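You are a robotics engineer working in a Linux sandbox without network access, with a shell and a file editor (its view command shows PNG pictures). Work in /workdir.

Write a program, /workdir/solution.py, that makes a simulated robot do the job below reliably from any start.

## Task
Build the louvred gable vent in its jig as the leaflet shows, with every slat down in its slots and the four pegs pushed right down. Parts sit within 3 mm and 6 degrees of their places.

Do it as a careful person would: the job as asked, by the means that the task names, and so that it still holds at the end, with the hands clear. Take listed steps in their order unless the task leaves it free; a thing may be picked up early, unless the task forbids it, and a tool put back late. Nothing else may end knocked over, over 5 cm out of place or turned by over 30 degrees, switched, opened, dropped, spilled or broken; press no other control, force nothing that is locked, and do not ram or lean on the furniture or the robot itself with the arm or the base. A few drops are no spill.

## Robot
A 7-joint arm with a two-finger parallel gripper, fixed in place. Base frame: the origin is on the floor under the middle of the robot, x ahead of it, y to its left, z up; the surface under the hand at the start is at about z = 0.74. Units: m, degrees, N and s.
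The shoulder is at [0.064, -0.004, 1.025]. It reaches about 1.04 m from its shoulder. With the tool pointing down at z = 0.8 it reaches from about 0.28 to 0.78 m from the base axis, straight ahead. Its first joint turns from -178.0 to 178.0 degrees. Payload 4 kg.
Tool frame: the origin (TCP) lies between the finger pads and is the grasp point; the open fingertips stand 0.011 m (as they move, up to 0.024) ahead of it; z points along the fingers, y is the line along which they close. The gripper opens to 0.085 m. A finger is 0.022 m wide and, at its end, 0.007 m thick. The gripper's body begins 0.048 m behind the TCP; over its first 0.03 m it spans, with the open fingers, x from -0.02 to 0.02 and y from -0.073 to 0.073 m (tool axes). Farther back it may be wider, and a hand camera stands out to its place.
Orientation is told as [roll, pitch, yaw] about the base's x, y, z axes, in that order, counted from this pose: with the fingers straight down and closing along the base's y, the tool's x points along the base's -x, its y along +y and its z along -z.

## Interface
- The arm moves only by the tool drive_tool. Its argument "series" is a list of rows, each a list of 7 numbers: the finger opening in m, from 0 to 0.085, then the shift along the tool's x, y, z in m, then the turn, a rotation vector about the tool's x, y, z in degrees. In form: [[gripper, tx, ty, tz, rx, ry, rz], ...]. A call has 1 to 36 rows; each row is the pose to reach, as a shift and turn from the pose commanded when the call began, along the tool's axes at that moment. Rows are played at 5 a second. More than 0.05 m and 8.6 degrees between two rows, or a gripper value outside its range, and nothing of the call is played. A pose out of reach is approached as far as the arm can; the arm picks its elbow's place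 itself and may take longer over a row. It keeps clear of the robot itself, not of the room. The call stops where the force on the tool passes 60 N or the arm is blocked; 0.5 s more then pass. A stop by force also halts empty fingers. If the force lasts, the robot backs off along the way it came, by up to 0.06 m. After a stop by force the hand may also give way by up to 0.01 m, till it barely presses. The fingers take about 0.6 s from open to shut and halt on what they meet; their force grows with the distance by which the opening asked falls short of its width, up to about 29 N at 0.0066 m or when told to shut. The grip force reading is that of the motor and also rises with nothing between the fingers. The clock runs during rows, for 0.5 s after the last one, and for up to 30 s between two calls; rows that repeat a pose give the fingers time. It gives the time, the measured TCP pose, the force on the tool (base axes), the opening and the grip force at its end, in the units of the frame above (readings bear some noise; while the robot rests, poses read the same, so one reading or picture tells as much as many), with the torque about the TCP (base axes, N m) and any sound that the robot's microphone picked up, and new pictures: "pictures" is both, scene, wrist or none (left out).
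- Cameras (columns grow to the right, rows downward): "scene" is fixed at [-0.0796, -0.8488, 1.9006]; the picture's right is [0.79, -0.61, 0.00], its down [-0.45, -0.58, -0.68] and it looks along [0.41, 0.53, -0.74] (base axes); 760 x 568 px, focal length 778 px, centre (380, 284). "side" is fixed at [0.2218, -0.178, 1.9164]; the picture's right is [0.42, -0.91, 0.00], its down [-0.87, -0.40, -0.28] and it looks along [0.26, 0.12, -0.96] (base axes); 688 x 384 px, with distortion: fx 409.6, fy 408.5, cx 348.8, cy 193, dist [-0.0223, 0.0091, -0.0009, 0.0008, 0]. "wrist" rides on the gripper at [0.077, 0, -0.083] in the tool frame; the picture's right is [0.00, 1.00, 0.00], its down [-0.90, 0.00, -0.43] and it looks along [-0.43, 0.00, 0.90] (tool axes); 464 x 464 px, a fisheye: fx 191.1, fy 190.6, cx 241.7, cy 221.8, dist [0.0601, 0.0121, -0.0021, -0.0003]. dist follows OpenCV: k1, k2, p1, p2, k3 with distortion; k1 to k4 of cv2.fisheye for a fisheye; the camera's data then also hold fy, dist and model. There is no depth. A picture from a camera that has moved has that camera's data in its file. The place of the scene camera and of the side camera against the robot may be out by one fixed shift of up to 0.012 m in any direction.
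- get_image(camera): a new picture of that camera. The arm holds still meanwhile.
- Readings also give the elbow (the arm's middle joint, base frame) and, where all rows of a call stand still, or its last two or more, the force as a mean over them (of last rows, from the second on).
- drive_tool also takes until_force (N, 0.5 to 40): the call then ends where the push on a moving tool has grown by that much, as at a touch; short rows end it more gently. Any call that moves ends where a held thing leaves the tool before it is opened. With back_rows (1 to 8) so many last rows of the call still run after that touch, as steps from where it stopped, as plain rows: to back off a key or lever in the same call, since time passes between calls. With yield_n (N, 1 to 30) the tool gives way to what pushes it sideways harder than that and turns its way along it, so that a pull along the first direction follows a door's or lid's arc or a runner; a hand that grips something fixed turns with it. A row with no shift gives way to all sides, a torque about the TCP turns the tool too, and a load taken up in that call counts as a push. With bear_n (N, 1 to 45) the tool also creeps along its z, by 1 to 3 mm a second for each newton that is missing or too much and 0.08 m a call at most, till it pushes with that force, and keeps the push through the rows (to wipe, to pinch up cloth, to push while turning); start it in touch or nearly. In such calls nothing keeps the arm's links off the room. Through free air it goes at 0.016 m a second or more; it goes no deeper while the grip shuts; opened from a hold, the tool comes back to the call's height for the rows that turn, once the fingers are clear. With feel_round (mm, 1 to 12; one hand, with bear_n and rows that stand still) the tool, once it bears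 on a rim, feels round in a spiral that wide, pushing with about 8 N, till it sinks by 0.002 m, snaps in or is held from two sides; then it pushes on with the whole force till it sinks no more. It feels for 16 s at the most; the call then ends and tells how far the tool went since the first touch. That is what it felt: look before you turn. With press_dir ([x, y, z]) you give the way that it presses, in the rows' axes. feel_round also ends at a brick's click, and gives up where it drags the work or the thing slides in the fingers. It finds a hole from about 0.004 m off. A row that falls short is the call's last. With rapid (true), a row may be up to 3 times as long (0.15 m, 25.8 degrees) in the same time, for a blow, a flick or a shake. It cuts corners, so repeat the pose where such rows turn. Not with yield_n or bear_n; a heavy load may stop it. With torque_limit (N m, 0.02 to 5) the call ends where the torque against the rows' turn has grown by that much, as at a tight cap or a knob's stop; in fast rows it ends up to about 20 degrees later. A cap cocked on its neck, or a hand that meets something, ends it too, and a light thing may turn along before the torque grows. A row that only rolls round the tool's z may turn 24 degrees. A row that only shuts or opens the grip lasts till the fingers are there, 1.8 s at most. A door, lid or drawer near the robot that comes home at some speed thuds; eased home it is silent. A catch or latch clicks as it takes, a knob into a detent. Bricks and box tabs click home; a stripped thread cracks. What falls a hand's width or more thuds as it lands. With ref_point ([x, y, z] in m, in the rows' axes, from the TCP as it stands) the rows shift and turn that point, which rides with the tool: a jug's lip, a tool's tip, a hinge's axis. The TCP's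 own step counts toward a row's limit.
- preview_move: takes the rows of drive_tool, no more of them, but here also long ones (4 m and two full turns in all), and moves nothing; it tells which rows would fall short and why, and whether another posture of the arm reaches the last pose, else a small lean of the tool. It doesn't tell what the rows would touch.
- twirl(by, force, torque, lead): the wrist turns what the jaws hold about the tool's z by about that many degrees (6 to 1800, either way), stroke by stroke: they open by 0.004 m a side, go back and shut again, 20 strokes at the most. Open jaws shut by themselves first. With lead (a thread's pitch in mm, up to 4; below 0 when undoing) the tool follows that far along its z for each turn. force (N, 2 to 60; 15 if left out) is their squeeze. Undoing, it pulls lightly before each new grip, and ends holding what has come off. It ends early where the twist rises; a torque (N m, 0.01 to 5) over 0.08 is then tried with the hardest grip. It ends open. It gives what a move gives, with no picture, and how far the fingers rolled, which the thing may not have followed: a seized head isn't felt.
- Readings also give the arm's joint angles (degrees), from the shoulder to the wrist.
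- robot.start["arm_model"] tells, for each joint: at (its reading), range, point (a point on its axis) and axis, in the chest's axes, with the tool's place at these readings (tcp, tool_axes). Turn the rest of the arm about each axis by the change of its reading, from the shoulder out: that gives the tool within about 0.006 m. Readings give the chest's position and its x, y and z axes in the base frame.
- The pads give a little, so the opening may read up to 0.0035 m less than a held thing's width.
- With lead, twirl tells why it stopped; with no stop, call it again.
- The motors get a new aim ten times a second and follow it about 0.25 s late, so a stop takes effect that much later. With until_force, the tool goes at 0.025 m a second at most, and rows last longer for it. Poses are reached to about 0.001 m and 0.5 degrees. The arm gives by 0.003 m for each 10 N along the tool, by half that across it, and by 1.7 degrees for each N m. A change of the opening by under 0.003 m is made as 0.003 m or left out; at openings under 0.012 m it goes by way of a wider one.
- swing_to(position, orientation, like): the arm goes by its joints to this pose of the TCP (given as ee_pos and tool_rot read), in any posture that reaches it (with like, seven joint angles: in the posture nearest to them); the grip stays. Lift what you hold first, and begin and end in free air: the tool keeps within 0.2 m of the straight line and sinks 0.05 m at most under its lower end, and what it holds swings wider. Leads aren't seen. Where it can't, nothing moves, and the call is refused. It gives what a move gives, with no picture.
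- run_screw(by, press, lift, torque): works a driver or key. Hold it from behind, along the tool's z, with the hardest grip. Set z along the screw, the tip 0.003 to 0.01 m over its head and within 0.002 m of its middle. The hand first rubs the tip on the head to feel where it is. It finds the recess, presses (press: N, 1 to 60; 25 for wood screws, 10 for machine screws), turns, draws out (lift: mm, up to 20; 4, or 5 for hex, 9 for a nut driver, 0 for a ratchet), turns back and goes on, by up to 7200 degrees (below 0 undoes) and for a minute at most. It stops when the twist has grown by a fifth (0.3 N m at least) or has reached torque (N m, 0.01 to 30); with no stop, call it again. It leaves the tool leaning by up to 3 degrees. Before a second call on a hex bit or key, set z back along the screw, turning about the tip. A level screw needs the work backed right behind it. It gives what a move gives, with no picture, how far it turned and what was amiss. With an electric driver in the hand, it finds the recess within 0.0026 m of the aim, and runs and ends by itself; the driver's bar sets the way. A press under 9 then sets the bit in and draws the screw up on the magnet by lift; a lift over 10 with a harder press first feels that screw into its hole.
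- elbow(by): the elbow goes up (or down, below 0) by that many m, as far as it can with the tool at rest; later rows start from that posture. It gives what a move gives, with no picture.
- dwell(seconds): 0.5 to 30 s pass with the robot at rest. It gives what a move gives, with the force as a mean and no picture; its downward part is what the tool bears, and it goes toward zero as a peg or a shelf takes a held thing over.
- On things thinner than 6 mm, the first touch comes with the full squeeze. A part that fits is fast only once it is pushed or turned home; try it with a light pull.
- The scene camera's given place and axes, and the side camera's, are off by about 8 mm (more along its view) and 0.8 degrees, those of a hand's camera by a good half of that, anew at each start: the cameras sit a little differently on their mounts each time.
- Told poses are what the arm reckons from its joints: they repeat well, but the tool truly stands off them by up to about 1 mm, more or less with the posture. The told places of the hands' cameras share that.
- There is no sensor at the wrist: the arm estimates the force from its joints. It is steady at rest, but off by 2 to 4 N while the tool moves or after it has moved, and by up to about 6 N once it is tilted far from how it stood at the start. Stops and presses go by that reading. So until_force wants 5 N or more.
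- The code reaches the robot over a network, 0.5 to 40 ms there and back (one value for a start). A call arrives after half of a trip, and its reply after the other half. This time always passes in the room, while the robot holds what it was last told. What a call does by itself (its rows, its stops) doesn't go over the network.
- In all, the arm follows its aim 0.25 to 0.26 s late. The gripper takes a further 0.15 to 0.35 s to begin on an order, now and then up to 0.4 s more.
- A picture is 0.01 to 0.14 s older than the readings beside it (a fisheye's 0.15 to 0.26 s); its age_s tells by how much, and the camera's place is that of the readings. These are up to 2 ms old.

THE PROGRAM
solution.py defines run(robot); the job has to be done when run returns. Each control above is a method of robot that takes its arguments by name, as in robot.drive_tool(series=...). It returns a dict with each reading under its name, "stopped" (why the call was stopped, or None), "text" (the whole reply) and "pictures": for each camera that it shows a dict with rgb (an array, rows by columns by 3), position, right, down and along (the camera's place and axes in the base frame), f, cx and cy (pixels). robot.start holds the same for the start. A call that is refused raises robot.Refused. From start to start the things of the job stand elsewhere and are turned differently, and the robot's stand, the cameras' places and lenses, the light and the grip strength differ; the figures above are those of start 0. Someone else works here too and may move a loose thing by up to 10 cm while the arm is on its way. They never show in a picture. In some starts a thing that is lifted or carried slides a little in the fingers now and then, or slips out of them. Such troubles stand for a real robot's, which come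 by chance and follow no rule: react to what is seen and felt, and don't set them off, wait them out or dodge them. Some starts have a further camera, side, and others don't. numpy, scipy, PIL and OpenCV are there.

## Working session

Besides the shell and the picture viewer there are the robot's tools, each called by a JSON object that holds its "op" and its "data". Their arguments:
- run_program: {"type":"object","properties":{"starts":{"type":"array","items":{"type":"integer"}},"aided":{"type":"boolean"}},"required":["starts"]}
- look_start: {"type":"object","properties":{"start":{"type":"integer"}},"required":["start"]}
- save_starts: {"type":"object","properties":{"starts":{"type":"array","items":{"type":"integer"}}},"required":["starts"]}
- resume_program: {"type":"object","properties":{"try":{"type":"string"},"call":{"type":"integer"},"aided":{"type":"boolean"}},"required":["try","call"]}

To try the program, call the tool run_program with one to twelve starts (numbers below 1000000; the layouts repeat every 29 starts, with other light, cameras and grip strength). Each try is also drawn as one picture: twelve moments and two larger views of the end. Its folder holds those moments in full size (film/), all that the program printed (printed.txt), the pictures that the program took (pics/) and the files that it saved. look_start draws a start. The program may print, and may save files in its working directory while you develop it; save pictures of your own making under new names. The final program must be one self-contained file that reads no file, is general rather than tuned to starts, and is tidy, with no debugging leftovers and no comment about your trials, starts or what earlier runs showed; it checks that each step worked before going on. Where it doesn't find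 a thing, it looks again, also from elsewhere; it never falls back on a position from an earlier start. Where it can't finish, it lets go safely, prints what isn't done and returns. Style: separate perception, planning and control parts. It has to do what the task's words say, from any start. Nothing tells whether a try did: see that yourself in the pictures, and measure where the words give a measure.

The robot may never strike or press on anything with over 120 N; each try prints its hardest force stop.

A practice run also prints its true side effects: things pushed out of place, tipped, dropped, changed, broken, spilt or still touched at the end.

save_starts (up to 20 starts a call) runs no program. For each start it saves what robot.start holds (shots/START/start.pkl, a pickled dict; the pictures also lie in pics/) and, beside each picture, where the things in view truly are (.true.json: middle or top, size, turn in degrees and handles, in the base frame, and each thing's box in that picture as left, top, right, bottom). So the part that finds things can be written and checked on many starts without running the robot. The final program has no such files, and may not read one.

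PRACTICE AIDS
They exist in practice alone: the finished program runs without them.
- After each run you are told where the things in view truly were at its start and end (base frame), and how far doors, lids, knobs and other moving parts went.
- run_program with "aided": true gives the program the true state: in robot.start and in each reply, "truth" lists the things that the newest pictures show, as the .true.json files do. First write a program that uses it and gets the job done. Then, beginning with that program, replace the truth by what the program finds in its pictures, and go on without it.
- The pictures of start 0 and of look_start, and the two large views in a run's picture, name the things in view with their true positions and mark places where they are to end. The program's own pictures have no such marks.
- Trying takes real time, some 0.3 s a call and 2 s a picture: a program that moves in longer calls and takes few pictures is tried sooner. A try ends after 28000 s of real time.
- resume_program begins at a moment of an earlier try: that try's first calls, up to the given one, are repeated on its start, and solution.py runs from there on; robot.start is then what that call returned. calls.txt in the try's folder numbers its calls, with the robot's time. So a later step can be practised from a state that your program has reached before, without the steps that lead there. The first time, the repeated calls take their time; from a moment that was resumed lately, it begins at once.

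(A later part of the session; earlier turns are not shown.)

```bash
cd /workdir; ls; ls dev src runs; cat src/00_head.py src/10_models.py
```

```text
dev
lay.py
pics
runs
shots
solution.py
src
start0
v
dev:
__pycache__
build.py
cam0.py
geo.py
kin.py
mont.py
sol.py
t1.py
t10.py
t2.py
t3.py
t4.py
t5.py
t6.py
t7.py
t8.py
t9.py
viz.py
x_base.py
x_survey.py

runs:
003_start0
004_start0
005_start0
006_start19
006_start3
006_start7

src:
00_head.py
10_models.py
20_perception.py
30_planning.py
40_control.py
"""Builds the louvred gable vent in its jig.

The file has five parts: geometry helpers, models of the kit, perception (edge fits in pictures of
the wrist camera), planning (kinematics, clearances, grasps), and control (arm moves and the job).
Lengths are in metres and angles in degrees, except in the part drawings, which are in millimetres.
"""
import functools
import itertools

import cv2
import numpy as np
from scipy.spatial import cKDTree
from scipy.spatial.transform import Rotation

# ----------------------------------------------------------------------------------------------
# Geometry
# ----------------------------------------------------------------------------------------------

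MM = 0.001
X, Y, Z = np.eye(3)
TOOL_DOWN = np.diag([-1.0, 1.0, -1.0, 1.0])


def shift(x=0.0, y=0.0, z=0.0):
    """The 4x4 pose of a pure shift."""
    pose = np.eye(4)
    pose[:3, 3] = x, y, z
    return pose


def turn(vector):
    """The 4x4 pose of a pure turn, given as a rotation vector in degrees."""
    pose = np.eye(4)
    angle = float(np.linalg.norm(vector))
    if angle > 1e-9:
        x, y, z = np.asarray(vector) / angle
        cross = np.array([[0, -z, y], [z, 0, -x], [-y, x, 0]])
        angle = np.radians(angle)
        pose[:3, :3] += np.sin(angle) * cross + (1 - np.cos(angle)) * cross @ cross
    return pose


def turn_about(vector, pivot):
    return shift(*pivot) @ turn(vector) @ shift(*-np.asarray(pivot))


def inverse(pose):
    result = np.eye(4)
    result[:3, :3] = pose[:3, :3].T
    result[:3, 3] = -pose[:3, :3].T @ pose[:3, 3]
    return result


def apply(pose, points):
    return np.asarray(points) @ pose[:3, :3].T + pose[:3, 3]


def rotation_vector(pose):
    return Rotation.from_matrix(pose[:3, :3]).as_rotvec(degrees=True)


def angle_between(first, second):
    return float(np.linalg.norm(rotation_vector(inverse(first) @ second)))


def distance_between(first, second):
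    return float(np.linalg.norm(first[:3, 3] - second[:3, 3]))


def blend(first, second, share):
    """The pose that lies the given share of the way from the first to the second."""
    step = inverse(first) @ second
    return first @ shift(*step[:3, 3] * share) @ turn(rotation_vector(step) * share)


def unit(vectors):
    return vectors / np.maximum(np.linalg.norm(vectors, axis=-1, keepdims=True), 1e-12)


def heading(vector):
    return float(np.degrees(np.arctan2(vector[1], vector[0])))


def pose_from_axes(position, x_axis, y_axis, z_axis):
    pose = shift(*position)
    pose[:3, :3] = Rotation.from_matrix(np.column_stack([x_axis, y_axis, z_axis])).as_matrix()
    return pose


def tool_pose(reading):
    """The pose of the tool in a reading of the robot."""
    pose = shift(*reading["ee_pos"])
    pose[:3, :3] = Rotation.from_euler("xyz", reading["tool_rot"], degrees=True).as_matrix()
    return pose @ TOOL_DOWN


def tool_angles(pose):
    return Rotation.from_matrix((pose @ TOOL_DOWN)[:3, :3]).as_euler("xyz", degrees=True)


# ----------------------------------------------------------------------------------------------
# Models of the kit and of the hand
# ----------------------------------------------------------------------------------------------

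TABLE_Z = 0.74
BOARD = 12.0            # thickness of the jig's board
JAMB_Y, RAIL_X = 77.0, 140.0    # places of jambs and rails, from the middle of the jig
SLOT_XS = -5.25 + 38.0 * (np.arange(6) - 2.5)     # where the slots cross a jamb's half height
SLOT_UP = unit(X + Z)   # the way out of a slot
HOLE = 6.4              # radius of the peg holes


def prism_edges(outline, axis, low, high):
    """Edges (start, end, normal, other normal) of an outline drawn out along an axis."""
    def point(corner, height):
        return np.roll([height, corner[0], corner[1]], axis).astype(float)

    corners = np.array(outline, float)
    following = np.roll(corners, -1, axis=0)
    if np.sum(corners[:, 0] * following[:, 1] - corners[:, 1] * following[:, 0]) < 0:
        return prism_edges(outline[::-1], axis, low, high)
    normals = [unit(point((dy, -dx), 0)) for dx, dy in following - corners]
    along, edges = np.eye(3)[axis], []
    for k, (start, end) in enumerate(zip(corners, following)):
        edges += [(point(start, low), point(end, low), normals[k], -along),
                  (point(start, high), point(end, high), normals[k], along),
                  (point(start, low), point(start, high), normals[k], normals[k - 1])]
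    return edges


def box_edges(low, high):
    outline = [(low[0], low[1]), (high[0], low[1]), (high[0], high[1]), (low[0], high[1])]
    return prism_edges(outline, 2, low[2], high[2])


def rim_edges(centre, radius, face, solid=False):
    """Short edges round a hole in a face, or round the end of a solid rod."""
    edges = []
    for angle in np.radians(np.arange(0, 360, 22.5)):
        out = np.cos(angle) * X + np.sin(angle) * Y
        middle, step = np.add(centre, radius * out), 0.1 * np.cross(Z, out)
        edges.append((middle - step, middle + step, face, out if solid else face))
    return edges


def both_ends(low, high):
    """A box and its mirror image in x."""
    return [(low, high), ((-high[0], low[1], low[2]), (-low[0], high[1], high[2]))]


def box_frame(low, high):
    """Points along the twelve edges of a box."""
    steps = [np.linspace(a, b, 2 + int((b - a) / 0.012)) for a, b in zip(low, high)]
    grid = np.array(list(itertools.product(*steps)))
    return grid[np.sum((grid == low) | (grid == high), axis=1) >= 2]


class Shape:
    """A rigid thing as sampled edges, which pictures show, and boxes, which hide and collide."""

    def __init__(self, name, edges, boxes, spacing=3.0, rod_radius=None):
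        self.name, self.rod_radius = name, rod_radius and rod_radius * MM
        self.boxes = np.array(boxes, float) * MM
        self.low, self.high = self.boxes[:, 0].min(axis=0), self.boxes[:, 1].max(axis=0)
        self.size = self.high - self.low
        self.corners = np.array(list(itertools.product(*zip(self.low, self.high))))
        rows = []
        for number, (start, end, normal, other) in enumerate(edges):
            length = np.linalg.norm(end - start)
            count = max(1, int((length - 3) / spacing))
            for place in np.linspace(2.5, length - 2.5, count) if count > 1 else [length / 2]:
                tangent = (end - start) / length
                rows.append([*(start + place * tangent) * MM, *tangent, *normal, *other, number])
        self.samples = np.array(rows).reshape(-1, 13)
        self.shell = np.vstack([box_frame(low, high) for low, high in self.boxes])

    def samples_from(self, eye):
        """Rows of point, tangent, two face normals and edge number, as seen from a point."""
        if not self.rod_radius:
            return self.samples
        front = unit(eye * [1, 1, 0])
        lean = min(0.9, self.rod_radius / max(np.linalg.norm(eye[:2]), 1e-6))
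        rows = []
        for side in (-1, 1):
            out = side * np.sqrt(1 - lean ** 2) * np.cross(Z, front) + lean * front
            for height in np.arange(self.low[2] + 0.004, self.high[2] - 0.003, 0.003):
                rows.append([*(self.rod_radius * out + height * Z), *Z, *front, *front, 100 + side])
        return np.vstack([self.samples, rows])


def jamb_shape(name, side):
    """A jamb, notches up, with its slots in the face that looks along side * y."""
    outline = [(-25, -164), (-25, 164), (25, 164), (25, 152.35), (0, 152.35), (0, 127.65),
               (25, 127.65), (25, -127.65), (0, -127.65), (0, -152.35), (25, -152.35), (25, -164)]
    edges = [edge for edge in prism_edges(outline, 1, -12, 12)
             if not np.allclose((edge[0] + edge[1]) / 2, (0, 12 * side, 25))]
    face, across, last = side * Y, np.cross(Y, SLOT_UP), -127.65
    for x in SLOT_XS:
        lip, middle = x + 16.3, np.array([x, 12 * side, 0])
        edges += [(np.array([last, 12 * side, 25]), np.array([lip, 12 * side, 25]), Z, face),
                  (np.array([lip, 4 * side, 25]), np.array([lip, 12 * side, 25]), Z, across),
                  (np.array([lip, 4 * side, 25]), np.array([lip + 15, 4 * side, 25]), Z, face)]
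        for wall in (-4.25 * across, 4.25 * across):
            edges.append((middle + wall - 25 * SLOT_UP, middle + wall + 20 * SLOT_UP, face, face))
        last = lip + 18
    for x in (-RAIL_X, RAIL_X):
        edges += rim_edges((x, 0, 0), HOLE - 0.2, Z) + rim_edges((x, 0, -25), HOLE - 0.2, -Z)
    boxes = [((-164, -12, -25), (164, 12, 0)), ((-127.65, -12, -25), (127.65, 12, 25))]
    return Shape(name, edges, boxes + both_ends((152.35, -12, -25), (164, 12, 25)))


def rail_shape():
    outline = [(25, -100.6), (25, 100.6), (-25, 100.6), (-25, 89.5), (0.5, 89.5), (0.5, 64.3),
               (-25, 64.3), (-25, -64.3), (0.5, -64.3), (0.5, -89.5), (-25, -89.5), (-25, -100.6)]
    edges = prism_edges(outline, 1, -11.92, 11.92)
    for x in (-JAMB_Y, JAMB_Y):
        edges += rim_edges((x, 0, 25), HOLE + 0.1, Z) + rim_edges((x, 0, 0.5), HOLE + 0.1, -Z)
    boxes = [((-100.6, -12, 0.5), (100.6, 12, 25)), ((-64.3, -12, -25), (64.3, 12, 25))]
    return Shape("rail", edges, boxes + both_ends((89.5, -12, -25), (100.6, 12, 25)))


def strip_shape():
    edges = box_edges((-157.8, -15.85, -7.5), (157.8, 15.85, 7.5))
    for x, side in itertools.product((-RAIL_X, RAIL_X), (-1, 1)):
        edges += rim_edges((x, 0, 7.5 * side), HOLE + 0.1, side * Z)
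    return Shape("cover strip", edges, [((-158, -16, -7.5), (158, 16, 7.5))])


def slat_shape():
    outline = [(-27.6, -69), (-27.6, 69), (-24.6, 71.7), (24.6, 71.7), (27.6, 69), (27.6, -69),
               (24.6, -71.7), (-24.6, -71.7)]
    boxes = [((-69, -3.75, -28), (69, 3.75, 28)), ((-72, -3.75, -25), (72, 3.75, 25))]
    return Shape("slat", prism_edges(outline, 1, -3.45, 3.45), boxes)


def peg_shape():
    edges = sum((rim_edges((0, 0, 42 * end), 5.6, end * Z, solid=True) for end in (-1, 1)), [])
    boxes = [((-4.2, -4.2, -42.5), (4.2, 4.2, 42.5)), ((-6, -0.5, -42.5), (6, 0.5, 42.5)),
             ((-0.5, -6, -42.5), (0.5, 6, 42.5))]
    return Shape("peg", edges, boxes, rod_radius=6.0)


def block_shape(name, size, spacing=3.0):
    half = np.array(size) / 2
    return Shape(name, box_edges(-half, half), [(-half, half)], spacing)


def jig_shape():
    """The board with its four pockets; the origin is on the table under its middle."""
    board = ((-181.7, -105.8, 0), (181.7, 105.8, BOARD))
    edges, boxes = [edge for edge in box_edges(*board) if edge[0][2] + edge[1][2] > BOARD], [board]
    top = BOARD + 13.7
    for y in (-JAMB_Y, JAMB_Y):
        outline = [(153.2, y - 24.8), (179.8, y - 24.8), (179.8, y + 24.8), (153.2, y + 24.8),
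                   (153.2, y + 12.65), (164.65, y + 12.65), (164.65, y - 12.65), (153.2, y - 12.65)]
        for end in (-1, 1):
            pocket = prism_edges([(end * a, b) for a, b in outline], 2, BOARD, top)
            edges += [edge for edge in pocket if edge[0][2] + edge[1][2] > 2 * BOARD]
        boxes += (both_ends((153.2, y - 24.8, BOARD), (179.8, y - 12.65, top))
                  + both_ends((153.2, y + 12.65, BOARD), (179.8, y + 24.8, top))
                  + both_ends((164.65, y - 24.8, BOARD), (179.8, y + 24.8, top)))
    return Shape("jig", edges, boxes)


def fingertip(opening):
    """How far the fingertips stand ahead of the TCP."""
    return float(np.sqrt(0.0572 ** 2 - (opening / 2 - 0.005) ** 2) - 0.0335)


def hand_boxes(opening):
    """Boxes that hold the fingers, the gripper's body and the wrist, in the tool frame."""
    half, tip = opening / 2 / MM, fingertip(opening) / MM
    finger = [((-11.5, half, tip - 14), (11.5, half + 7.5, tip)),
              ((-11.5, half, tip - 39), (11.5, half + 14, tip - 14)),
              ((-16, half + 1, tip - 46), (16, half + 25, tip - 36)),
              ((-20, half * 0.75, -62), (20, half + 33, tip - 44))]
    mirrored = [((low[0], -high[1], low[2]), (high[0], -low[1], high[2])) for low, high in finger]
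    body = [((-20, -66 - half / 6, -95), (20, 66 + half / 6, -54)),
            ((-38, -43, -150), (38, 43, -64)), ((-48, -48, -340), (48, 48, -150))]
    return finger + mirrored + body


@functools.lru_cache(maxsize=None)
def hand_shape(opening):
    camera = [((55, -25, -125), (102, 25, -72)), ((35, -48, -210), (100, 48, -125))]
    return Shape("hand", [], hand_boxes(opening) + camera)


CAMERA_MOUNT = pose_from_axes((0.07633, -0.0003, -0.08384), Y, (-0.9025, 0, -0.4307),
                              (-0.4307, 0, 0.9025))

JIG, RAIL, STRIP, SLAT, PEG = jig_shape(), rail_shape(), strip_shape(), slat_shape(), peg_shape()
BACK_JAMB, FRONT_JAMB = jamb_shape("back jamb", -1), jamb_shape("front jamb", 1)
PEG_BLOCK = block_shape("peg block", (148, 40, 32))
SLAT_RACK = block_shape("slat rack", (90, 214, 26))
LEAFLET = block_shape("leaflet", (420, 297, 1), spacing=12.0)
LEAFLET_LEAN = shift(z=0.004) @ turn(55 * X) @ shift(y=0.1485)     # from the middle of its foot


class Body:
    """A thing at a pose: in the base frame, or in the tool frame while it is held."""

    def __init__(self, shape, pose, held=False):
        self.shape, self.pose, self.held = shape, pose, held

    @property
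    def centre(self):
        return self.pose[:3, 3]

    def copy(self):
        return Body(self.shape, self.pose.copy(), self.held)
```

```bash
cd /workdir; cat src/20_perception.py
```

```text
# ----------------------------------------------------------------------------------------------
# Perception
# ----------------------------------------------------------------------------------------------

FIELD_RADIUS = 224      # of the fisheye's picture, in pixels
TONE = 1.6              # edges lie truest in pictures raised to this power
PROFILE = np.arange(-12, 12.01, 0.5)

# Spreads of what is known before a fit: shifts (m) and turns (degrees) along the parent's axes.
LYING = (0.02, 0.02, 0.0001, 0.01, 0.01, 10)
SEATED = (0.0004, 0.0004, 0.00005, 0.01, 0.01, 0.15)
FREE = (0.01, 0.01, 0.01, 8, 8, 8)


def hidden_by(boxes, points, eye):
    """Which points some box hides from the eye; all in the boxes' frame."""
    rays = eye - points
    rays[np.abs(rays) < 1e-9] = 1e-9
    near = (boxes[:, None, 0] + 0.0003 - points) / rays
    far = (boxes[:, None, 1] - 0.0003 - points) / rays
    enter, leave = np.minimum(near, far).max(axis=2), np.maximum(near, far).min(axis=2)
    return ((enter < leave) & (leave > 0) & (enter < 1)).any(axis=0)


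class Eye:
    """Where the wrist camera truly sits on its mount; shared by all its pictures."""

    def __init__(self):
        self.pose = CAMERA_MOUNT.copy()


class View:
    """A picture of the wrist camera, with the pose from which it was taken."""

    def __init__(self, picture, opening, eye):
        self.rgb, self.opening, self.eye = picture["rgb"], opening, eye
        self.focal = np.array([picture["f"], picture["fy"]])
        self.middle = np.array([picture["cx"], picture["cy"]])
        self.distortion = np.asarray(picture["dist"])
        told = pose_from_axes(*(picture[key] for key in ("position", "right", "down", "along")))
        self.told_tool = told @ inverse(CAMERA_MOUNT)
        self.slack = np.eye(4)      # true tool pose against the told one
        self.toned = (255 * (self.rgb / 255.0) ** TONE).astype(np.float32)
        self.logs = np.log(cv2.GaussianBlur(self.rgb.astype(np.float32), (0, 0), 0.7) + 10)
        self.area = self.open_area()

    @property
    def tool(self):
        return self.told_tool @ self.slack

    @property
    def camera(self):
        return self.tool @ self.eye.pose

    def pose_of(self, body):
        return self.tool @ body.pose if body.held else body.pose

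    def pixels(self, points, camera=None):
        local = apply(inverse(self.camera if camera is None else camera), points)
        radius = np.hypot(local[..., 0], local[..., 1]) + 1e-12
        angle = np.minimum(np.arctan2(radius, local[..., 2]), 1.5)
        scale = angle * np.polyval([*self.distortion[::-1], 1], angle ** 2) / radius
        return self.middle + self.focal * local[..., :2] * scale[..., None]

    def open_area(self):
        """A mask of the pixels that show the room rather than the hand or the lens's rim."""
        mask = np.zeros(self.rgb.shape[:2], np.uint8)
        cv2.circle(mask, tuple(int(v) for v in self.middle), FIELD_RADIUS, 1, -1)
        mask[:3] = mask[-3:] = mask[:, :3] = mask[:, -3:] = 0
        steps = np.array(list(itertools.product((0, 0.5, 1), repeat=3)))
        for low, high in np.array(hand_boxes(self.opening)[:-1]) * MM:
            low = np.maximum(low, (-1, -1, -0.085))
            points = self.pixels(low + steps * (high - low), self.eye.pose)
            hull = cv2.convexHull(np.round(points).astype(np.int32))
            cv2.fillConvexPoly(mask, hull, 0)
        return cv2.erode(mask, np.ones((5, 5), np.uint8))

    def look_up(self, image, pixels, method=cv2.INTER_LINEAR):
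        grid = pixels.astype(np.float32)
        if grid.ndim == 2:
            return self.look_up(image, grid[:, None], method)[:, 0] if len(grid) else image[:0, 0]
        return cv2.remap(image, grid[..., 0], grid[..., 1], method)

    def edge_peaks(self, pixels, normals):
        """Offsets along the normals at which edges show, and their strengths from 0 to 1."""
        line = pixels[:, None] + PROFILE[:, None] * normals[:, None]
        aside = normals[:, None, ::-1] * [-0.8, 0.8]
        profile = sum(self.look_up(self.toned, line + k * aside, cv2.INTER_CUBIC) for k in (-1, 0, 1)) / 3
        slope = np.linalg.norm(profile[:, 2:] - profile[:, :-2], axis=2)
        before, here, after = slope[:, :-2], slope[:, 1:-1], slope[:, 2:]
        offsets = PROFILE[2:-2] + 0.25 * (before - after) / np.minimum(before - 2 * here + after, -1e-6)
        grain = 1.0 + 0.22 * np.sqrt(np.maximum(profile[:, 2:-2].mean(axis=2), 0))
        excess = np.maximum(here / grain - 1, 0) * ((here > before) & (here >= after))
        return offsets, excess / (excess + 3)


class Sighting:
    """The edge samples of a body that a view can show, and where they fall in it."""

    def __init__(self, view, body, others, reach):
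        pose, eye = view.pose_of(body), view.camera[:3, 3]
        local_eye = apply(inverse(pose), eye)
        rows = body.shape.samples_from(local_eye)
        rays = unit(local_eye - rows[:, :3])
        facing = np.maximum(np.sum(rays * rows[:, 6:9], axis=1), np.sum(rays * rows[:, 9:12], axis=1))
        rows = rows[(facing > 0.12) & (np.linalg.norm(local_eye - rows[:, :3], axis=1) < reach)]
        points = apply(pose, rows[:, :3])
        keep = view.look_up(view.area, view.pixels(points), cv2.INTER_NEAREST) > 0
        for other in others:
            if keep.any() and lies_between(view.pose_of(other), other.shape, points[keep], eye):
                back = inverse(view.pose_of(other))
                keep[keep] = ~hidden_by(other.shape.boxes, apply(back, points[keep]), apply(back, eye))
        self.body, self.rows, self.points = body, rows[keep], points[keep]
        self.pixels = view.pixels(self.points)
        step = view.pixels(self.points + MM * self.rows[:, 3:6] @ pose[:3, :3].T) - self.pixels
        self.normals = unit(step)[:, ::-1] * [-1, 1]
        self.weights = np.minimum(1, np.linalg.norm(step, axis=1))
        self.crowded = np.zeros(len(self.points), bool)

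    def match(self, view, window):
        """Offsets of the likeliest edges within about a window of pixels, and their strengths."""
        if not len(self.pixels):
            return np.zeros(0), np.zeros(0)
        offsets, strengths = view.edge_peaks(self.pixels, self.normals)
        chances = strengths * np.exp(-0.5 * (offsets / window) ** 2)
        best = np.arange(len(chances)), chances.argmax(axis=1)
        return offsets[best], strengths[best] * (chances[best] > 1e-3)


def lies_between(pose, shape, points, eye):
    """A quick test whether a shape can stand between some points and the eye at all."""
    corners = apply(pose, shape.corners)
    low, high = corners.min(axis=0), corners.max(axis=0)
    if eye[2] > high[2] > points[:, 2].min():
        share = np.maximum(high[2] - points[:, 2:], 0) / np.maximum(eye[2] - points[:, 2:], 1e-6)
        span = np.vstack([points, points + share * (eye - points)])
    else:
        span = np.vstack([points, eye])
    return bool((span.min(axis=0) < high).all() and (span.max(axis=0) > low).all()
                and points[:, 2].min() < high[2])


def mark_crowded(sightings):
    """Marks samples with a parallel edge so near in the picture that the two run together."""
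    pixels, normals, points = (np.vstack([getattr(s, key) for s in sightings])
                               for key in ("pixels", "normals", "points"))
    edges = np.concatenate([s.rows[:, 12] + 1000 * k for k, s in enumerate(sightings)])
    a, b = cKDTree(pixels).query_pairs(4.0, output_type="ndarray").T
    gap = np.abs(np.sum((pixels[a] - pixels[b]) * normals[a], axis=1))
    close = ((edges[a] != edges[b]) & (np.abs(np.sum(normals[a] * normals[b], axis=1)) > 0.97)
             & (gap < 3) & (gap > 0.25))
    crowded = np.zeros(len(pixels), bool)
    crowded[a[close]] = crowded[b[close]] = True
    for sighting, marks in zip(sightings, np.split(crowded, np.cumsum([len(s.pixels) for s in sightings]))):
        sighting.crowded = marks


class Unknown:
    """A pose that a fit may change, by a shift and a turn about a pivot in its parent's frame."""

    def __init__(self, owner, spread, attribute="pose", pivot=None, expected=None):
        self.owner, self.attribute = owner, attribute
        self.expected = getattr(owner, attribute).copy() if expected is None else expected
        self.pivot = self.expected[:3, 3].copy() if pivot is None else np.asarray(pivot, float)
        self.stiffness = 1 / np.square(spread)

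    def change(self):
        """The shift and turn that lead from the expected pose to the present one."""
        motion = getattr(self.owner, self.attribute) @ inverse(self.expected)
        return np.r_[apply(motion, self.pivot) - self.pivot, rotation_vector(motion)]

    def step(self, twist):
        motion = shift(*twist[:3]) @ turn_about(twist[3:], self.pivot)
        setattr(self.owner, self.attribute, motion @ getattr(self.owner, self.attribute))

    def jacobian(self, parent, points, gradients):
        """Pixel offsets per unit of twist, for points that ride with this pose."""
        local, pull = apply(inverse(parent), points), gradients @ parent[:3, :3]
        return np.hstack([pull, np.radians(np.cross(local - self.pivot, pull))])


def fit(views, unknowns, shown, others=(), windows=(4, 3, 2, 1.5, 1, 0.8), reach=0.6):
    """Moves the unknown poses till the edges of the shown bodies lie on edges in the views."""
    slots = {id(u.owner): (slice(6 * k, 6 * k + 6), u) for k, u in enumerate(unknowns)}
    everything = list(shown) + [body for body in others if body not in shown]
    for window in windows:
        stiffness = np.concatenate([u.stiffness for u in unknowns])
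        matrix = np.diag(stiffness)
        vector = -stiffness * np.concatenate([u.change() for u in unknowns])
        for view in views:
            sightings = [Sighting(view, body, everything, reach) for body in shown]
            mark_crowded(sightings)
            for seen in sightings:
                offsets, strengths = seen.match(view, window)
                weights = strengths * seen.weights / (1 + (offsets / (0.6 * window)) ** 2)
                weights *= np.where(seen.crowded, 0.5 if window > 1.5 else 0.05, 1) * 4 / window ** 2
                gradients = np.column_stack([
                    np.sum((view.pixels(seen.points + 1e-4 * axis) - seen.pixels) * seen.normals, axis=1)
                    for axis in (X, Y, Z)]) / 1e-4
                movers = [(seen.body, view.tool if seen.body.held else np.eye(4), 1), (view.eye, view.tool, -1)]
                if not seen.body.held:
                    movers.append((view, view.told_tool, -1))
                jacobian = np.zeros((len(offsets), len(vector)))
                for owner, parent, sign in movers:
                    if id(owner) in slots:
                        columns, unknown = slots[id(owner)]
                        jacobian[:, columns] = sign * unknown.jacobian(parent, seen.points, gradients)
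                matrix += jacobian.T @ (jacobian * weights[:, None])
                vector += jacobian.T @ (weights * offsets)
        for unknown, twist in zip(unknowns, np.linalg.solve(matrix, vector).reshape(-1, 6)):
            unknown.step(twist)
    return np.sqrt(np.diag(np.linalg.inv(matrix))).reshape(-1, 6)


def slack_of(view, spread=0.0003):
    """The small error of the told tool pose in one view, as an unknown."""
    return Unknown(view, [spread] * 3 + [spread * 150] * 3, "slack", (0, 0, 0), np.eye(4))


def support(views, body, others=(), reach=0.6, within=1.0):
    """How well the views bear out a body: 0 to 1, from its edges along and across its length."""
    found, sought = np.zeros(2), np.zeros(2)
    length = np.argmax(body.shape.size)
    for view in views:
        seen = Sighting(view, body, [body, *others], reach)
        offsets, strengths = seen.match(view, within)
        upward = view.pose_of(body)[2, :3]
        weights = seen.weights * np.where(np.maximum(seen.rows[:, 6:9] @ upward, seen.rows[:, 9:12] @ upward) > 0.5, 1, 0.3)
        across = (np.abs(seen.rows[:, 3 + length]) < 0.9).astype(int)
        hits = np.minimum(1, 2.5 * strengths) * (np.abs(offsets) < within)
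        found += np.bincount(across, weights * hits, 2)
        sought += np.bincount(across, weights, 2)
    return float(np.sqrt(np.prod(found / (sought + 1.5))))


def tints(logs):
    """Warmth (red against blue) and redness (red against green) of pixels."""
    return logs[..., 0] - logs[..., 2], logs[..., 0] - logs[..., 1]


class PlaneMap:
    """Edges and tints of several views, laid over each other on a level plane."""

    def __init__(self, views, height, middle, radius, cell):
        self.middle, self.cell = np.asarray(middle[:2]), cell
        steps = np.arange(-int(radius / cell), int(radius / cell) + 1) * cell
        xs, ys = np.meshgrid(steps + middle[0], steps + middle[1])
        points = np.stack([xs, ys, np.full_like(xs, height)], axis=-1)
        total, weight = np.zeros(xs.shape + (4,), np.float32), np.full(xs.shape, 1e-6, np.float32)
        for view in views:
            pixels = view.pixels(points)
            rays = points - view.camera[:3, 3]
            lengths = np.linalg.norm(rays, axis=-1)
            share = view.look_up(view.area, pixels, cv2.INTER_NEAREST) * (rays[..., 2] / lengths ** 2) ** 4
            logs = view.look_up(view.logs, pixels)
            dx, dy = (cv2.Sobel(logs, cv2.CV_32F, *order) / 8 for order in ((1, 0), (0, 1)))
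            stretch = np.sum(dx * dx - dy * dy, axis=-1), np.sum(2 * dx * dy, axis=-1)
            size = np.hypot(*stretch) + 1e-9
            slope = np.sqrt(size) * lengths / (view.focal[0] * cell)
            strength = slope / (slope + 0.1) / size
            total += np.stack([stretch[0] * strength, stretch[1] * strength, *tints(logs)], -1) * share[..., None]
            weight += share
        self.layers = total / weight[..., None]

    def rectangles(self, length, width, tinted, count):
        """The likeliest poses (score, x, y, heading) of a rectangle whose inside passes a tint test."""
        size = len(self.layers)
        long, wide = length / self.cell, width / self.cell
        inside = tinted(self.layers[..., 2], self.layers[..., 3]).astype(np.float32)
        best, best_angle = np.zeros((size, size), np.float32), np.zeros((size, size), np.float32)
        for angle in np.linspace(0, 180, int(long * 0.8), endpoint=False):
            double = np.radians(2 * angle)
            ends = self.layers[..., 0] * np.cos(double) + self.layers[..., 1] * np.sin(double)
            spin = cv2.getRotationMatrix2D(((size - 1) / 2,) * 2, angle, 1)
            ends, fill = (cv2.warpAffine(layer.astype(np.float32), spin, (size, size)) for layer in (ends, inside))
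            score = cv2.blur(fill, (odd(long - 2), odd(wide - 2))) ** 2
            for layer, dx, dy in ((cv2.blur(-ends, (odd(long - 2), 1)), 0, wide / 2),
                                  (cv2.blur(ends, (1, odd(wide - 2))), long / 2, 0)):
                layer = np.sqrt(np.maximum(layer, 0.02))
                for sign in (-1, 1):
                    score *= cv2.warpAffine(layer, np.float32([[1, 0, sign * dx], [0, 1, sign * dy]]), (size, size))
            score = cv2.warpAffine(score, spin, (size, size), flags=cv2.INTER_LINEAR | cv2.WARP_INVERSE_MAP)
            best_angle[score > best] = angle
            best = np.maximum(best, score)
        rows, columns = np.nonzero((best == cv2.dilate(best, np.ones((9, 9), np.uint8))) & (best > 0.005))
        order = np.argsort(-best[rows, columns])[:count]
        return [(float(np.sqrt(best[r, c])), *(self.middle + (np.array([c, r]) - (size - 1) / 2) * self.cell),
                 float(best_angle[r, c])) for r, c in zip(rows[order], columns[order])]


def odd(number):
    return max(1, int(number) // 2 * 2 + 1)
```

```bash
cd /workdir; cat src/30_planning.py src/40_control.py; cat dev/build.py dev/viz.py dev/x_survey.py lay.py
```

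```text
# ----------------------------------------------------------------------------------------------
# Planning
# ----------------------------------------------------------------------------------------------

class Kinematics:
    """The arm's joints and poses, for postures with the elbow straight up."""

    def __init__(self, start):
        model, chest = start["arm_model"], np.array(start["chest position"])
        self.at, self.limits = np.array(model["at"]), np.array(model["range"])
        self.points, self.axes = np.array(model["point"]) + chest, unit(np.array(model["axis"]))
        self.tool = pose_from_axes(np.array(model["tcp"]) + chest, *model["tool_axes"])
        links = self.links(np.zeros(7))
        upright = np.array([apply(link, point) for link, point in zip(links, self.points)])
        self.upright_tool = links[-1] @ self.tool
        self.shoulder = np.array([*upright[0, :2], upright[1, 2]])
        self.upper_arm, self.forearm = upright[3, 2] - upright[1, 2], upright[5, 2] - upright[3, 2]
        self.hand, self.offset = self.upright_tool[2, 3] - upright[5, 2], upright[5, 1] - upright[0, 1]

    def links(self, joints):
        motions = [turn_about(axis * change, point)
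                   for axis, point, change in zip(self.axes, self.points, joints - self.at)]
        return list(itertools.accumulate(motions, np.matmul))

    def pose(self, joints):
        return self.links(joints)[-1] @ self.tool

    def joints(self, pose):
        """The joint angles for a tool pose, or None if it isn't well within reach."""
        wrist = apply(pose, -self.hand * Z) - self.shoulder
        out = np.sqrt(max(wrist[0] ** 2 + wrist[1] ** 2 - self.offset ** 2, 1e-6))
        bend = (out ** 2 + wrist[2] ** 2 - self.upper_arm ** 2 - self.forearm ** 2) / (2 * self.upper_arm * self.forearm)
        if abs(bend) >= 1:
            return None
        elbow = np.arccos(bend)
        swing = heading(wrist) - heading((out, self.offset))
        lean = np.degrees(np.arctan2(out, wrist[2])
                          - np.arctan2(self.forearm * np.sin(elbow), self.upper_arm + self.forearm * bend))
        rest = inverse(turn(swing * Z) @ turn((lean + np.degrees(elbow)) * Y)) @ pose @ inverse(self.upright_tool)
        fifth, sixth, seventh = Rotation.from_matrix(rest[:3, :3]).as_euler("ZYZ", degrees=True)
        joints = np.array([swing, lean, 0, np.degrees(elbow), -fifth, sixth, -seventh])
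        margins = np.array([5, 5, 0, 8, 45, 5, 8])
        within = (joints > self.limits[:, 0] + margins * [1, 1, 1, 1, 1, 1, 1]) & (joints < self.limits[:, 1] - margins * [1, 1, 1, 0.3, 1, 1, 1])
        return joints if within.all() and sixth > 10 else None

    def strain(self, pose):
        """How awkward a pose is for the arm: 0 if easy, infinite if out of reach."""
        joints = self.joints(pose)
        if joints is None:
            return np.inf
        return max(0, 30 - joints[3]) / 20 + max(0, 25 - joints[5]) / 15 + max(0, abs(joints[6]) - 140) / 25


def distances_to_boxes(points, boxes):
    outside = np.maximum(boxes[:, None, 0] - points, points - boxes[:, None, 1])
    return np.linalg.norm(np.maximum(outside, 0), axis=2) + np.minimum(outside.max(axis=2), 0)


def gap(first, second, enough=0.05):
    """The distance between two bodies, told no higher than what is enough."""
    least = enough
    for one, other in ((first, second), (second, first)):
        points = apply(inverse(other.pose) @ one.pose, one.shape.shell)
        near = ((points > other.shape.low - enough) & (points < other.shape.high + enough)).all(axis=1)
        if near.any():
            least = min(least, distances_to_boxes(points[near], other.shape.boxes).min())
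    return float(least)


def lowest(body):
    return float(apply(body.pose, body.shape.shell)[:, 2].min())


def highest(body):
    return float(apply(body.pose, body.shape.shell)[:, 2].max())


def clearance(body, obstacles, enough=0.05):
    """The least distance from a body to the obstacles."""
    corners = apply(body.pose, body.shape.corners)
    low, high = corners.min(axis=0) - enough, corners.max(axis=0) + enough
    least = enough
    for other in obstacles:
        corners = apply(other.pose, other.shape.corners)
        if (corners.min(axis=0) < high).all() and (corners.max(axis=0) > low).all():
            least = min(least, gap(body, other, enough))
    return least


def hand_at(pose, opening):
    return Body(hand_shape(round(opening, 3)), pose)


def raised(pose, by):
    return shift(z=by) @ pose


def route(kinematics, start, goal, opening, load, obstacles, margin=0.015):
    """Tool poses that lead up from the start, over everything, and down to the goal; or None."""
    def movers(pose):
        return [hand_at(pose, opening)] + ([Body(load.shape, pose @ load.pose)] if load else [])

    def room(pose):
        return min(min(clearance(body, obstacles, margin), lowest(body) - TABLE_Z) for body in movers(pose))

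    def lifted(pose, height):
        """The pose lifted to a height, and drawn in towards the arm as far as that needs."""
        inward = unit((kinematics.shoulder - pose[:3, 3]) * [1, 1, 0])
        rise = max(0.0, height - min(lowest(body) for body in movers(pose)))
        for pull in np.arange(0, rise / 2 + 0.011, 0.005):
            joints = kinematics.joints(shift(*pull * inward + rise * Z) @ pose)
            if joints is not None:
                return joints
        return None

    needed = min(margin, 0.9 * room(start), 0.9 * room(goal))
    for height in TABLE_Z + np.array([0.02, 0.05, 0.07, 0.085, 0.1, 0.12, 0.15, 0.19, 0.24, 0.3]):
        first, last = lifted(start, height), lifted(goal, height)
        if first is None or last is None:
            continue
        count = 2 + int(np.max(np.abs(last - first) / [2.5, 2.5, 5, 4, 6, 6, 6]))
        poses = [kinematics.pose(joints) for joints in np.linspace(first, last, count)]
        if all(room(pose) >= (margin if height > TABLE_Z + 0.02 else needed) - 1e-6 for pose in poses):
            return [pose for pose in poses if min(distance_between(pose, end) + angle_between(pose, end) * MM
                                                  for end in (start, goal)) > 0.004] + [goal]
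    return None


def hold_pose(shape, along, end, pitch, depth):
    """The tool's pose in a part's frame: fingers across y, coming down z, tips a depth below the top.

    The camera is towards the given end (+1 or -1) of the part, and the fingers lean that way.
    """
    tips = shift(along, 0, shape.high[2] - depth) @ turn((90 - 90 * end) * Z) @ turn(-pitch * Y)
    return tips @ turn(180 * X) @ shift(z=-fingertip(shape.size[1]))


def viewpoint(position, bearing, pitch=0.0, roll=0.0):
    """The tool pose that puts the camera at a position, on the side of the tool given by a bearing."""
    attitude = turn(bearing * Z) @ turn(roll * X) @ turn(-pitch * Y) @ turn(180 * X)
    return shift(*position) @ attitude @ shift(*-CAMERA_MOUNT[:3, 3])


# ----------------------------------------------------------------------------------------------
# Control
# ----------------------------------------------------------------------------------------------

class Trouble(Exception):
    """A step didn't work out."""


class Arm:
    """Moves the tool through poses in the base frame, and takes pictures."""

    def __init__(self, robot):
        self.robot, self.kinematics, self.eye = robot, Kinematics(robot.start), Eye()
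        self.reading = robot.start
        self.aim = self.pose        # the commanded pose, from which rows count
        self.grip = min(0.085, self.reading["opening"])

    @property
    def pose(self):
        return tool_pose(self.reading)

    @property
    def opening(self):
        return self.reading["opening"]

    def play(self, poses, **options):
        """Plays poses as rows of one call; tells whether all of them were reached."""
        steps = [inverse(self.aim) @ pose for pose in poses]
        rows = [[float(v) for v in (self.grip, *step[:3, 3], *rotation_vector(step))] for step in steps]
        self.reading = self.robot.drive_tool(series=rows, **options)
        arrived = not self.reading["stopped"] and distance_between(self.pose, poses[-1]) < 0.004
        self.aim = poses[-1] if arrived else self.pose
        return arrived

    def follow(self, poses, step=0.035, swing=7.0, rest=0, **options):
        """Goes through poses in straight lines, at most a step and a swing in each row."""
        rows, last = [], self.aim
        for pose in poses:
            count = 1 + int(max(distance_between(last, pose) / step, angle_between(last, pose) / swing))
            rows += [blend(last, pose, (k + 1) / count) for k in range(count)]
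            last = pose
        rows += [last] * rest
        while rows:
            count = 36
            for k, pose in enumerate(rows[:36]):
                if angle_between(self.aim, pose) > 150:
                    count = k
                    break
            part, rows = rows[:count], rows[count:]
            if not self.play(part, **options):
                return False
        return True

        self.grip = opening
        self.play([self.aim] * 3)

    def look(self):
        """A view from where the arm stands, once it is at rest."""
        self.play([self.aim], pictures="wrist")
        return View(self.reading["pictures"]["wrist"], self.opening, self.eye)

    def raise_elbow(self):
        """Brings a sunken elbow back up, with the tool in free air."""
        joints = self.kinematics.joints(self.aim)
        if joints is not None and abs(self.reading["joint angles"][2]) > 20:
            self.reading = self.robot.swing_to(position=[float(v) for v in self.aim[:3, 3]],
                                               orientation=[float(v) for v in tool_angles(self.aim)],
                                               like=[float(v) for v in joints])
            self.aim = self.pose


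import glob,sys
def source(): return ''.join(open(f).read() for f in sorted(glob.glob('/workdir/src/*.py'))).rstrip()+'\n'
if __name__=='__main__':
    s=source(); open('/workdir/dev/sol.py','w').write(s)
    extra=''.join('\n\n'+open(f'/workdir/dev/{n}.py').read() for n in sys.argv[1:])
    open('/workdir/solution.py','w').write(s+extra)
from sol import *
import pickle
from mont import grid
np.set_printoptions(suppress=True,precision=2,linewidth=170)
def draw(view,bodies,sc=2,crop=340,others=()):
    im=cv2.resize(view.rgb[:crop,:,::-1],None,fx=sc,fy=sc,interpolation=cv2.INTER_CUBIC); area=view.area
    cs,_=cv2.findContours(area,cv2.RETR_LIST,cv2.CHAIN_APPROX_NONE); cv2.drawContours(im,[(c*sc).astype(np.int32) for c in cs],-1,(255,120,0),1)
    for b in bodies:
        s=Sighting(view,b,list(bodies)+list(others),2); r,w=s.match(view,1)
        for u,a,c in zip(s.pixels,r,w): cv2.circle(im,tuple((((u+0.5)*sc-0.5)*8).astype(int)),7,(0,255,0) if c>0.2 and abs(a)<1 else (0,0,255),-1,cv2.LINE_AA,3)
    return im
def pp(T): return f'[{T[0,3]*1000:.1f} {T[1,3]*1000:.1f} {T[2,3]*1000:.1f} h{heading(T[:3,0]):.2f} t{np.degrees(np.arccos(np.clip(T[2,2],-1,1))):.2f}]'
def save(ims,n=2): cv2.imwrite('/workdir/v/a.png',grid(ims,n))
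import pickle
def run(robot):
    arm=Arm(robot); K=arm.kinematics; log=[]
    def see(T,obs=()):
        r=route(K,arm.aim,T,arm.grip,None,obs)
        if r is None: print('no route',K.joints(T)); return
        ok=arm.follow(r); v=arm.look()
        log.append(dict(pic=arm.reading['pictures']['wrist'],opening=arm.opening,truth=arm.reading.get('truth')))
        if not ok or abs(arm.reading['joint angles'][2])>15: print(len(log),ok,K.joints(T).round(),arm.reading['joint angles'])
    if K.joints(arm.aim) is None: print('start',arm.reading['joint angles'])
    for az in (55,10,-35):
        a=np.radians(az); T=viewpoint(K.shoulder*[1,1,0]+[0.55*np.cos(a),0.55*np.sin(a),1.17],az)
        if az==55:
            r=robot.swing_to(position=[float(v) for v in T[:3,3]],orientation=[float(v) for v in tool_angles(T)],like=[float(v) for v in K.joints(T)]); arm.reading=r; arm.aim=arm.pose
        see(T)
    t=[t for l in log for t in l['truth'] if t['name']=='back jamb']
    if not t:
        see(viewpoint((0.55,0.15,1.05),15)); t=[t for l in log for t in l['truth'] if t['name']=='back jamb']
    t=t[0]; yaw=t['yaw'] if t['yaw']<0 else t['yaw']-180
    J=shift(*t['centre'][:2],TABLE_Z)@turn(yaw*Z)@shift(y=-0.077)
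    for x,y,z,b,pitch in ((0.52,0.0,0.3,None,0),(0.33,0.08,0.3,None,0),(0.28,-0.1,0.3,None,0),(0.1,-0.03,0.23,0,0),(0,0.03,0.23,90,0),(0,-0.17,0.28,90,0),(-0.1,-0.03,0.23,180,0),(-0.33,-0.1,0.3,None,0),(-0.3,0.08,0.3,None,0),(-0.48,0.05,0.3,None,0)):
        p=apply(J,(x,y,z)); b=heading(p-K.shoulder) if b is None else yaw+b
        for pitch in (0,10,20,30):
            T=viewpoint(p,b,pitch)
            if K.strain(T)<0.5: break
        see(T)
    pickle.dump((J,log),open('log.pkl','wb'))
import pickle,cv2,numpy as np,json,glob
def truth(s):
    out=[]
    for c in ['scene','side','wrist']:
        try: T=json.load(open(f'shots/{s}/pics/000_{c}.true.json'))['things']
        except Exception: continue
        for t in T:
            if not any(t['name']==o['name'] and np.allclose(t['centre'],o['centre']) for o in out): out.append(t)
    return out
if __name__=='__main__':
  for s in range(29):
    T=truth(s)
    f=lambda n:[(t['centre'][0],t['centre'][1],int(t['yaw'])) for t in T if t['name']==n]
    sl=f('louvre slat')
    print(s,len(T),'J',*f('front jamb'),'S',len(sl),sl[0],sl[-1][:2],'R',*f('notched rail'),'C',*f('cover strip'),'B',*f('narrow peg block'), {t['foot_top_z'][0] for t in T}, {t['name'] for t in T}-{'front jamb','louvre slat','notched rail','cover strip','narrow peg block','tall peg'} or '')
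  print({(t['name'],tuple(t['size'])) for s in range(29) for t in truth(s)})
```

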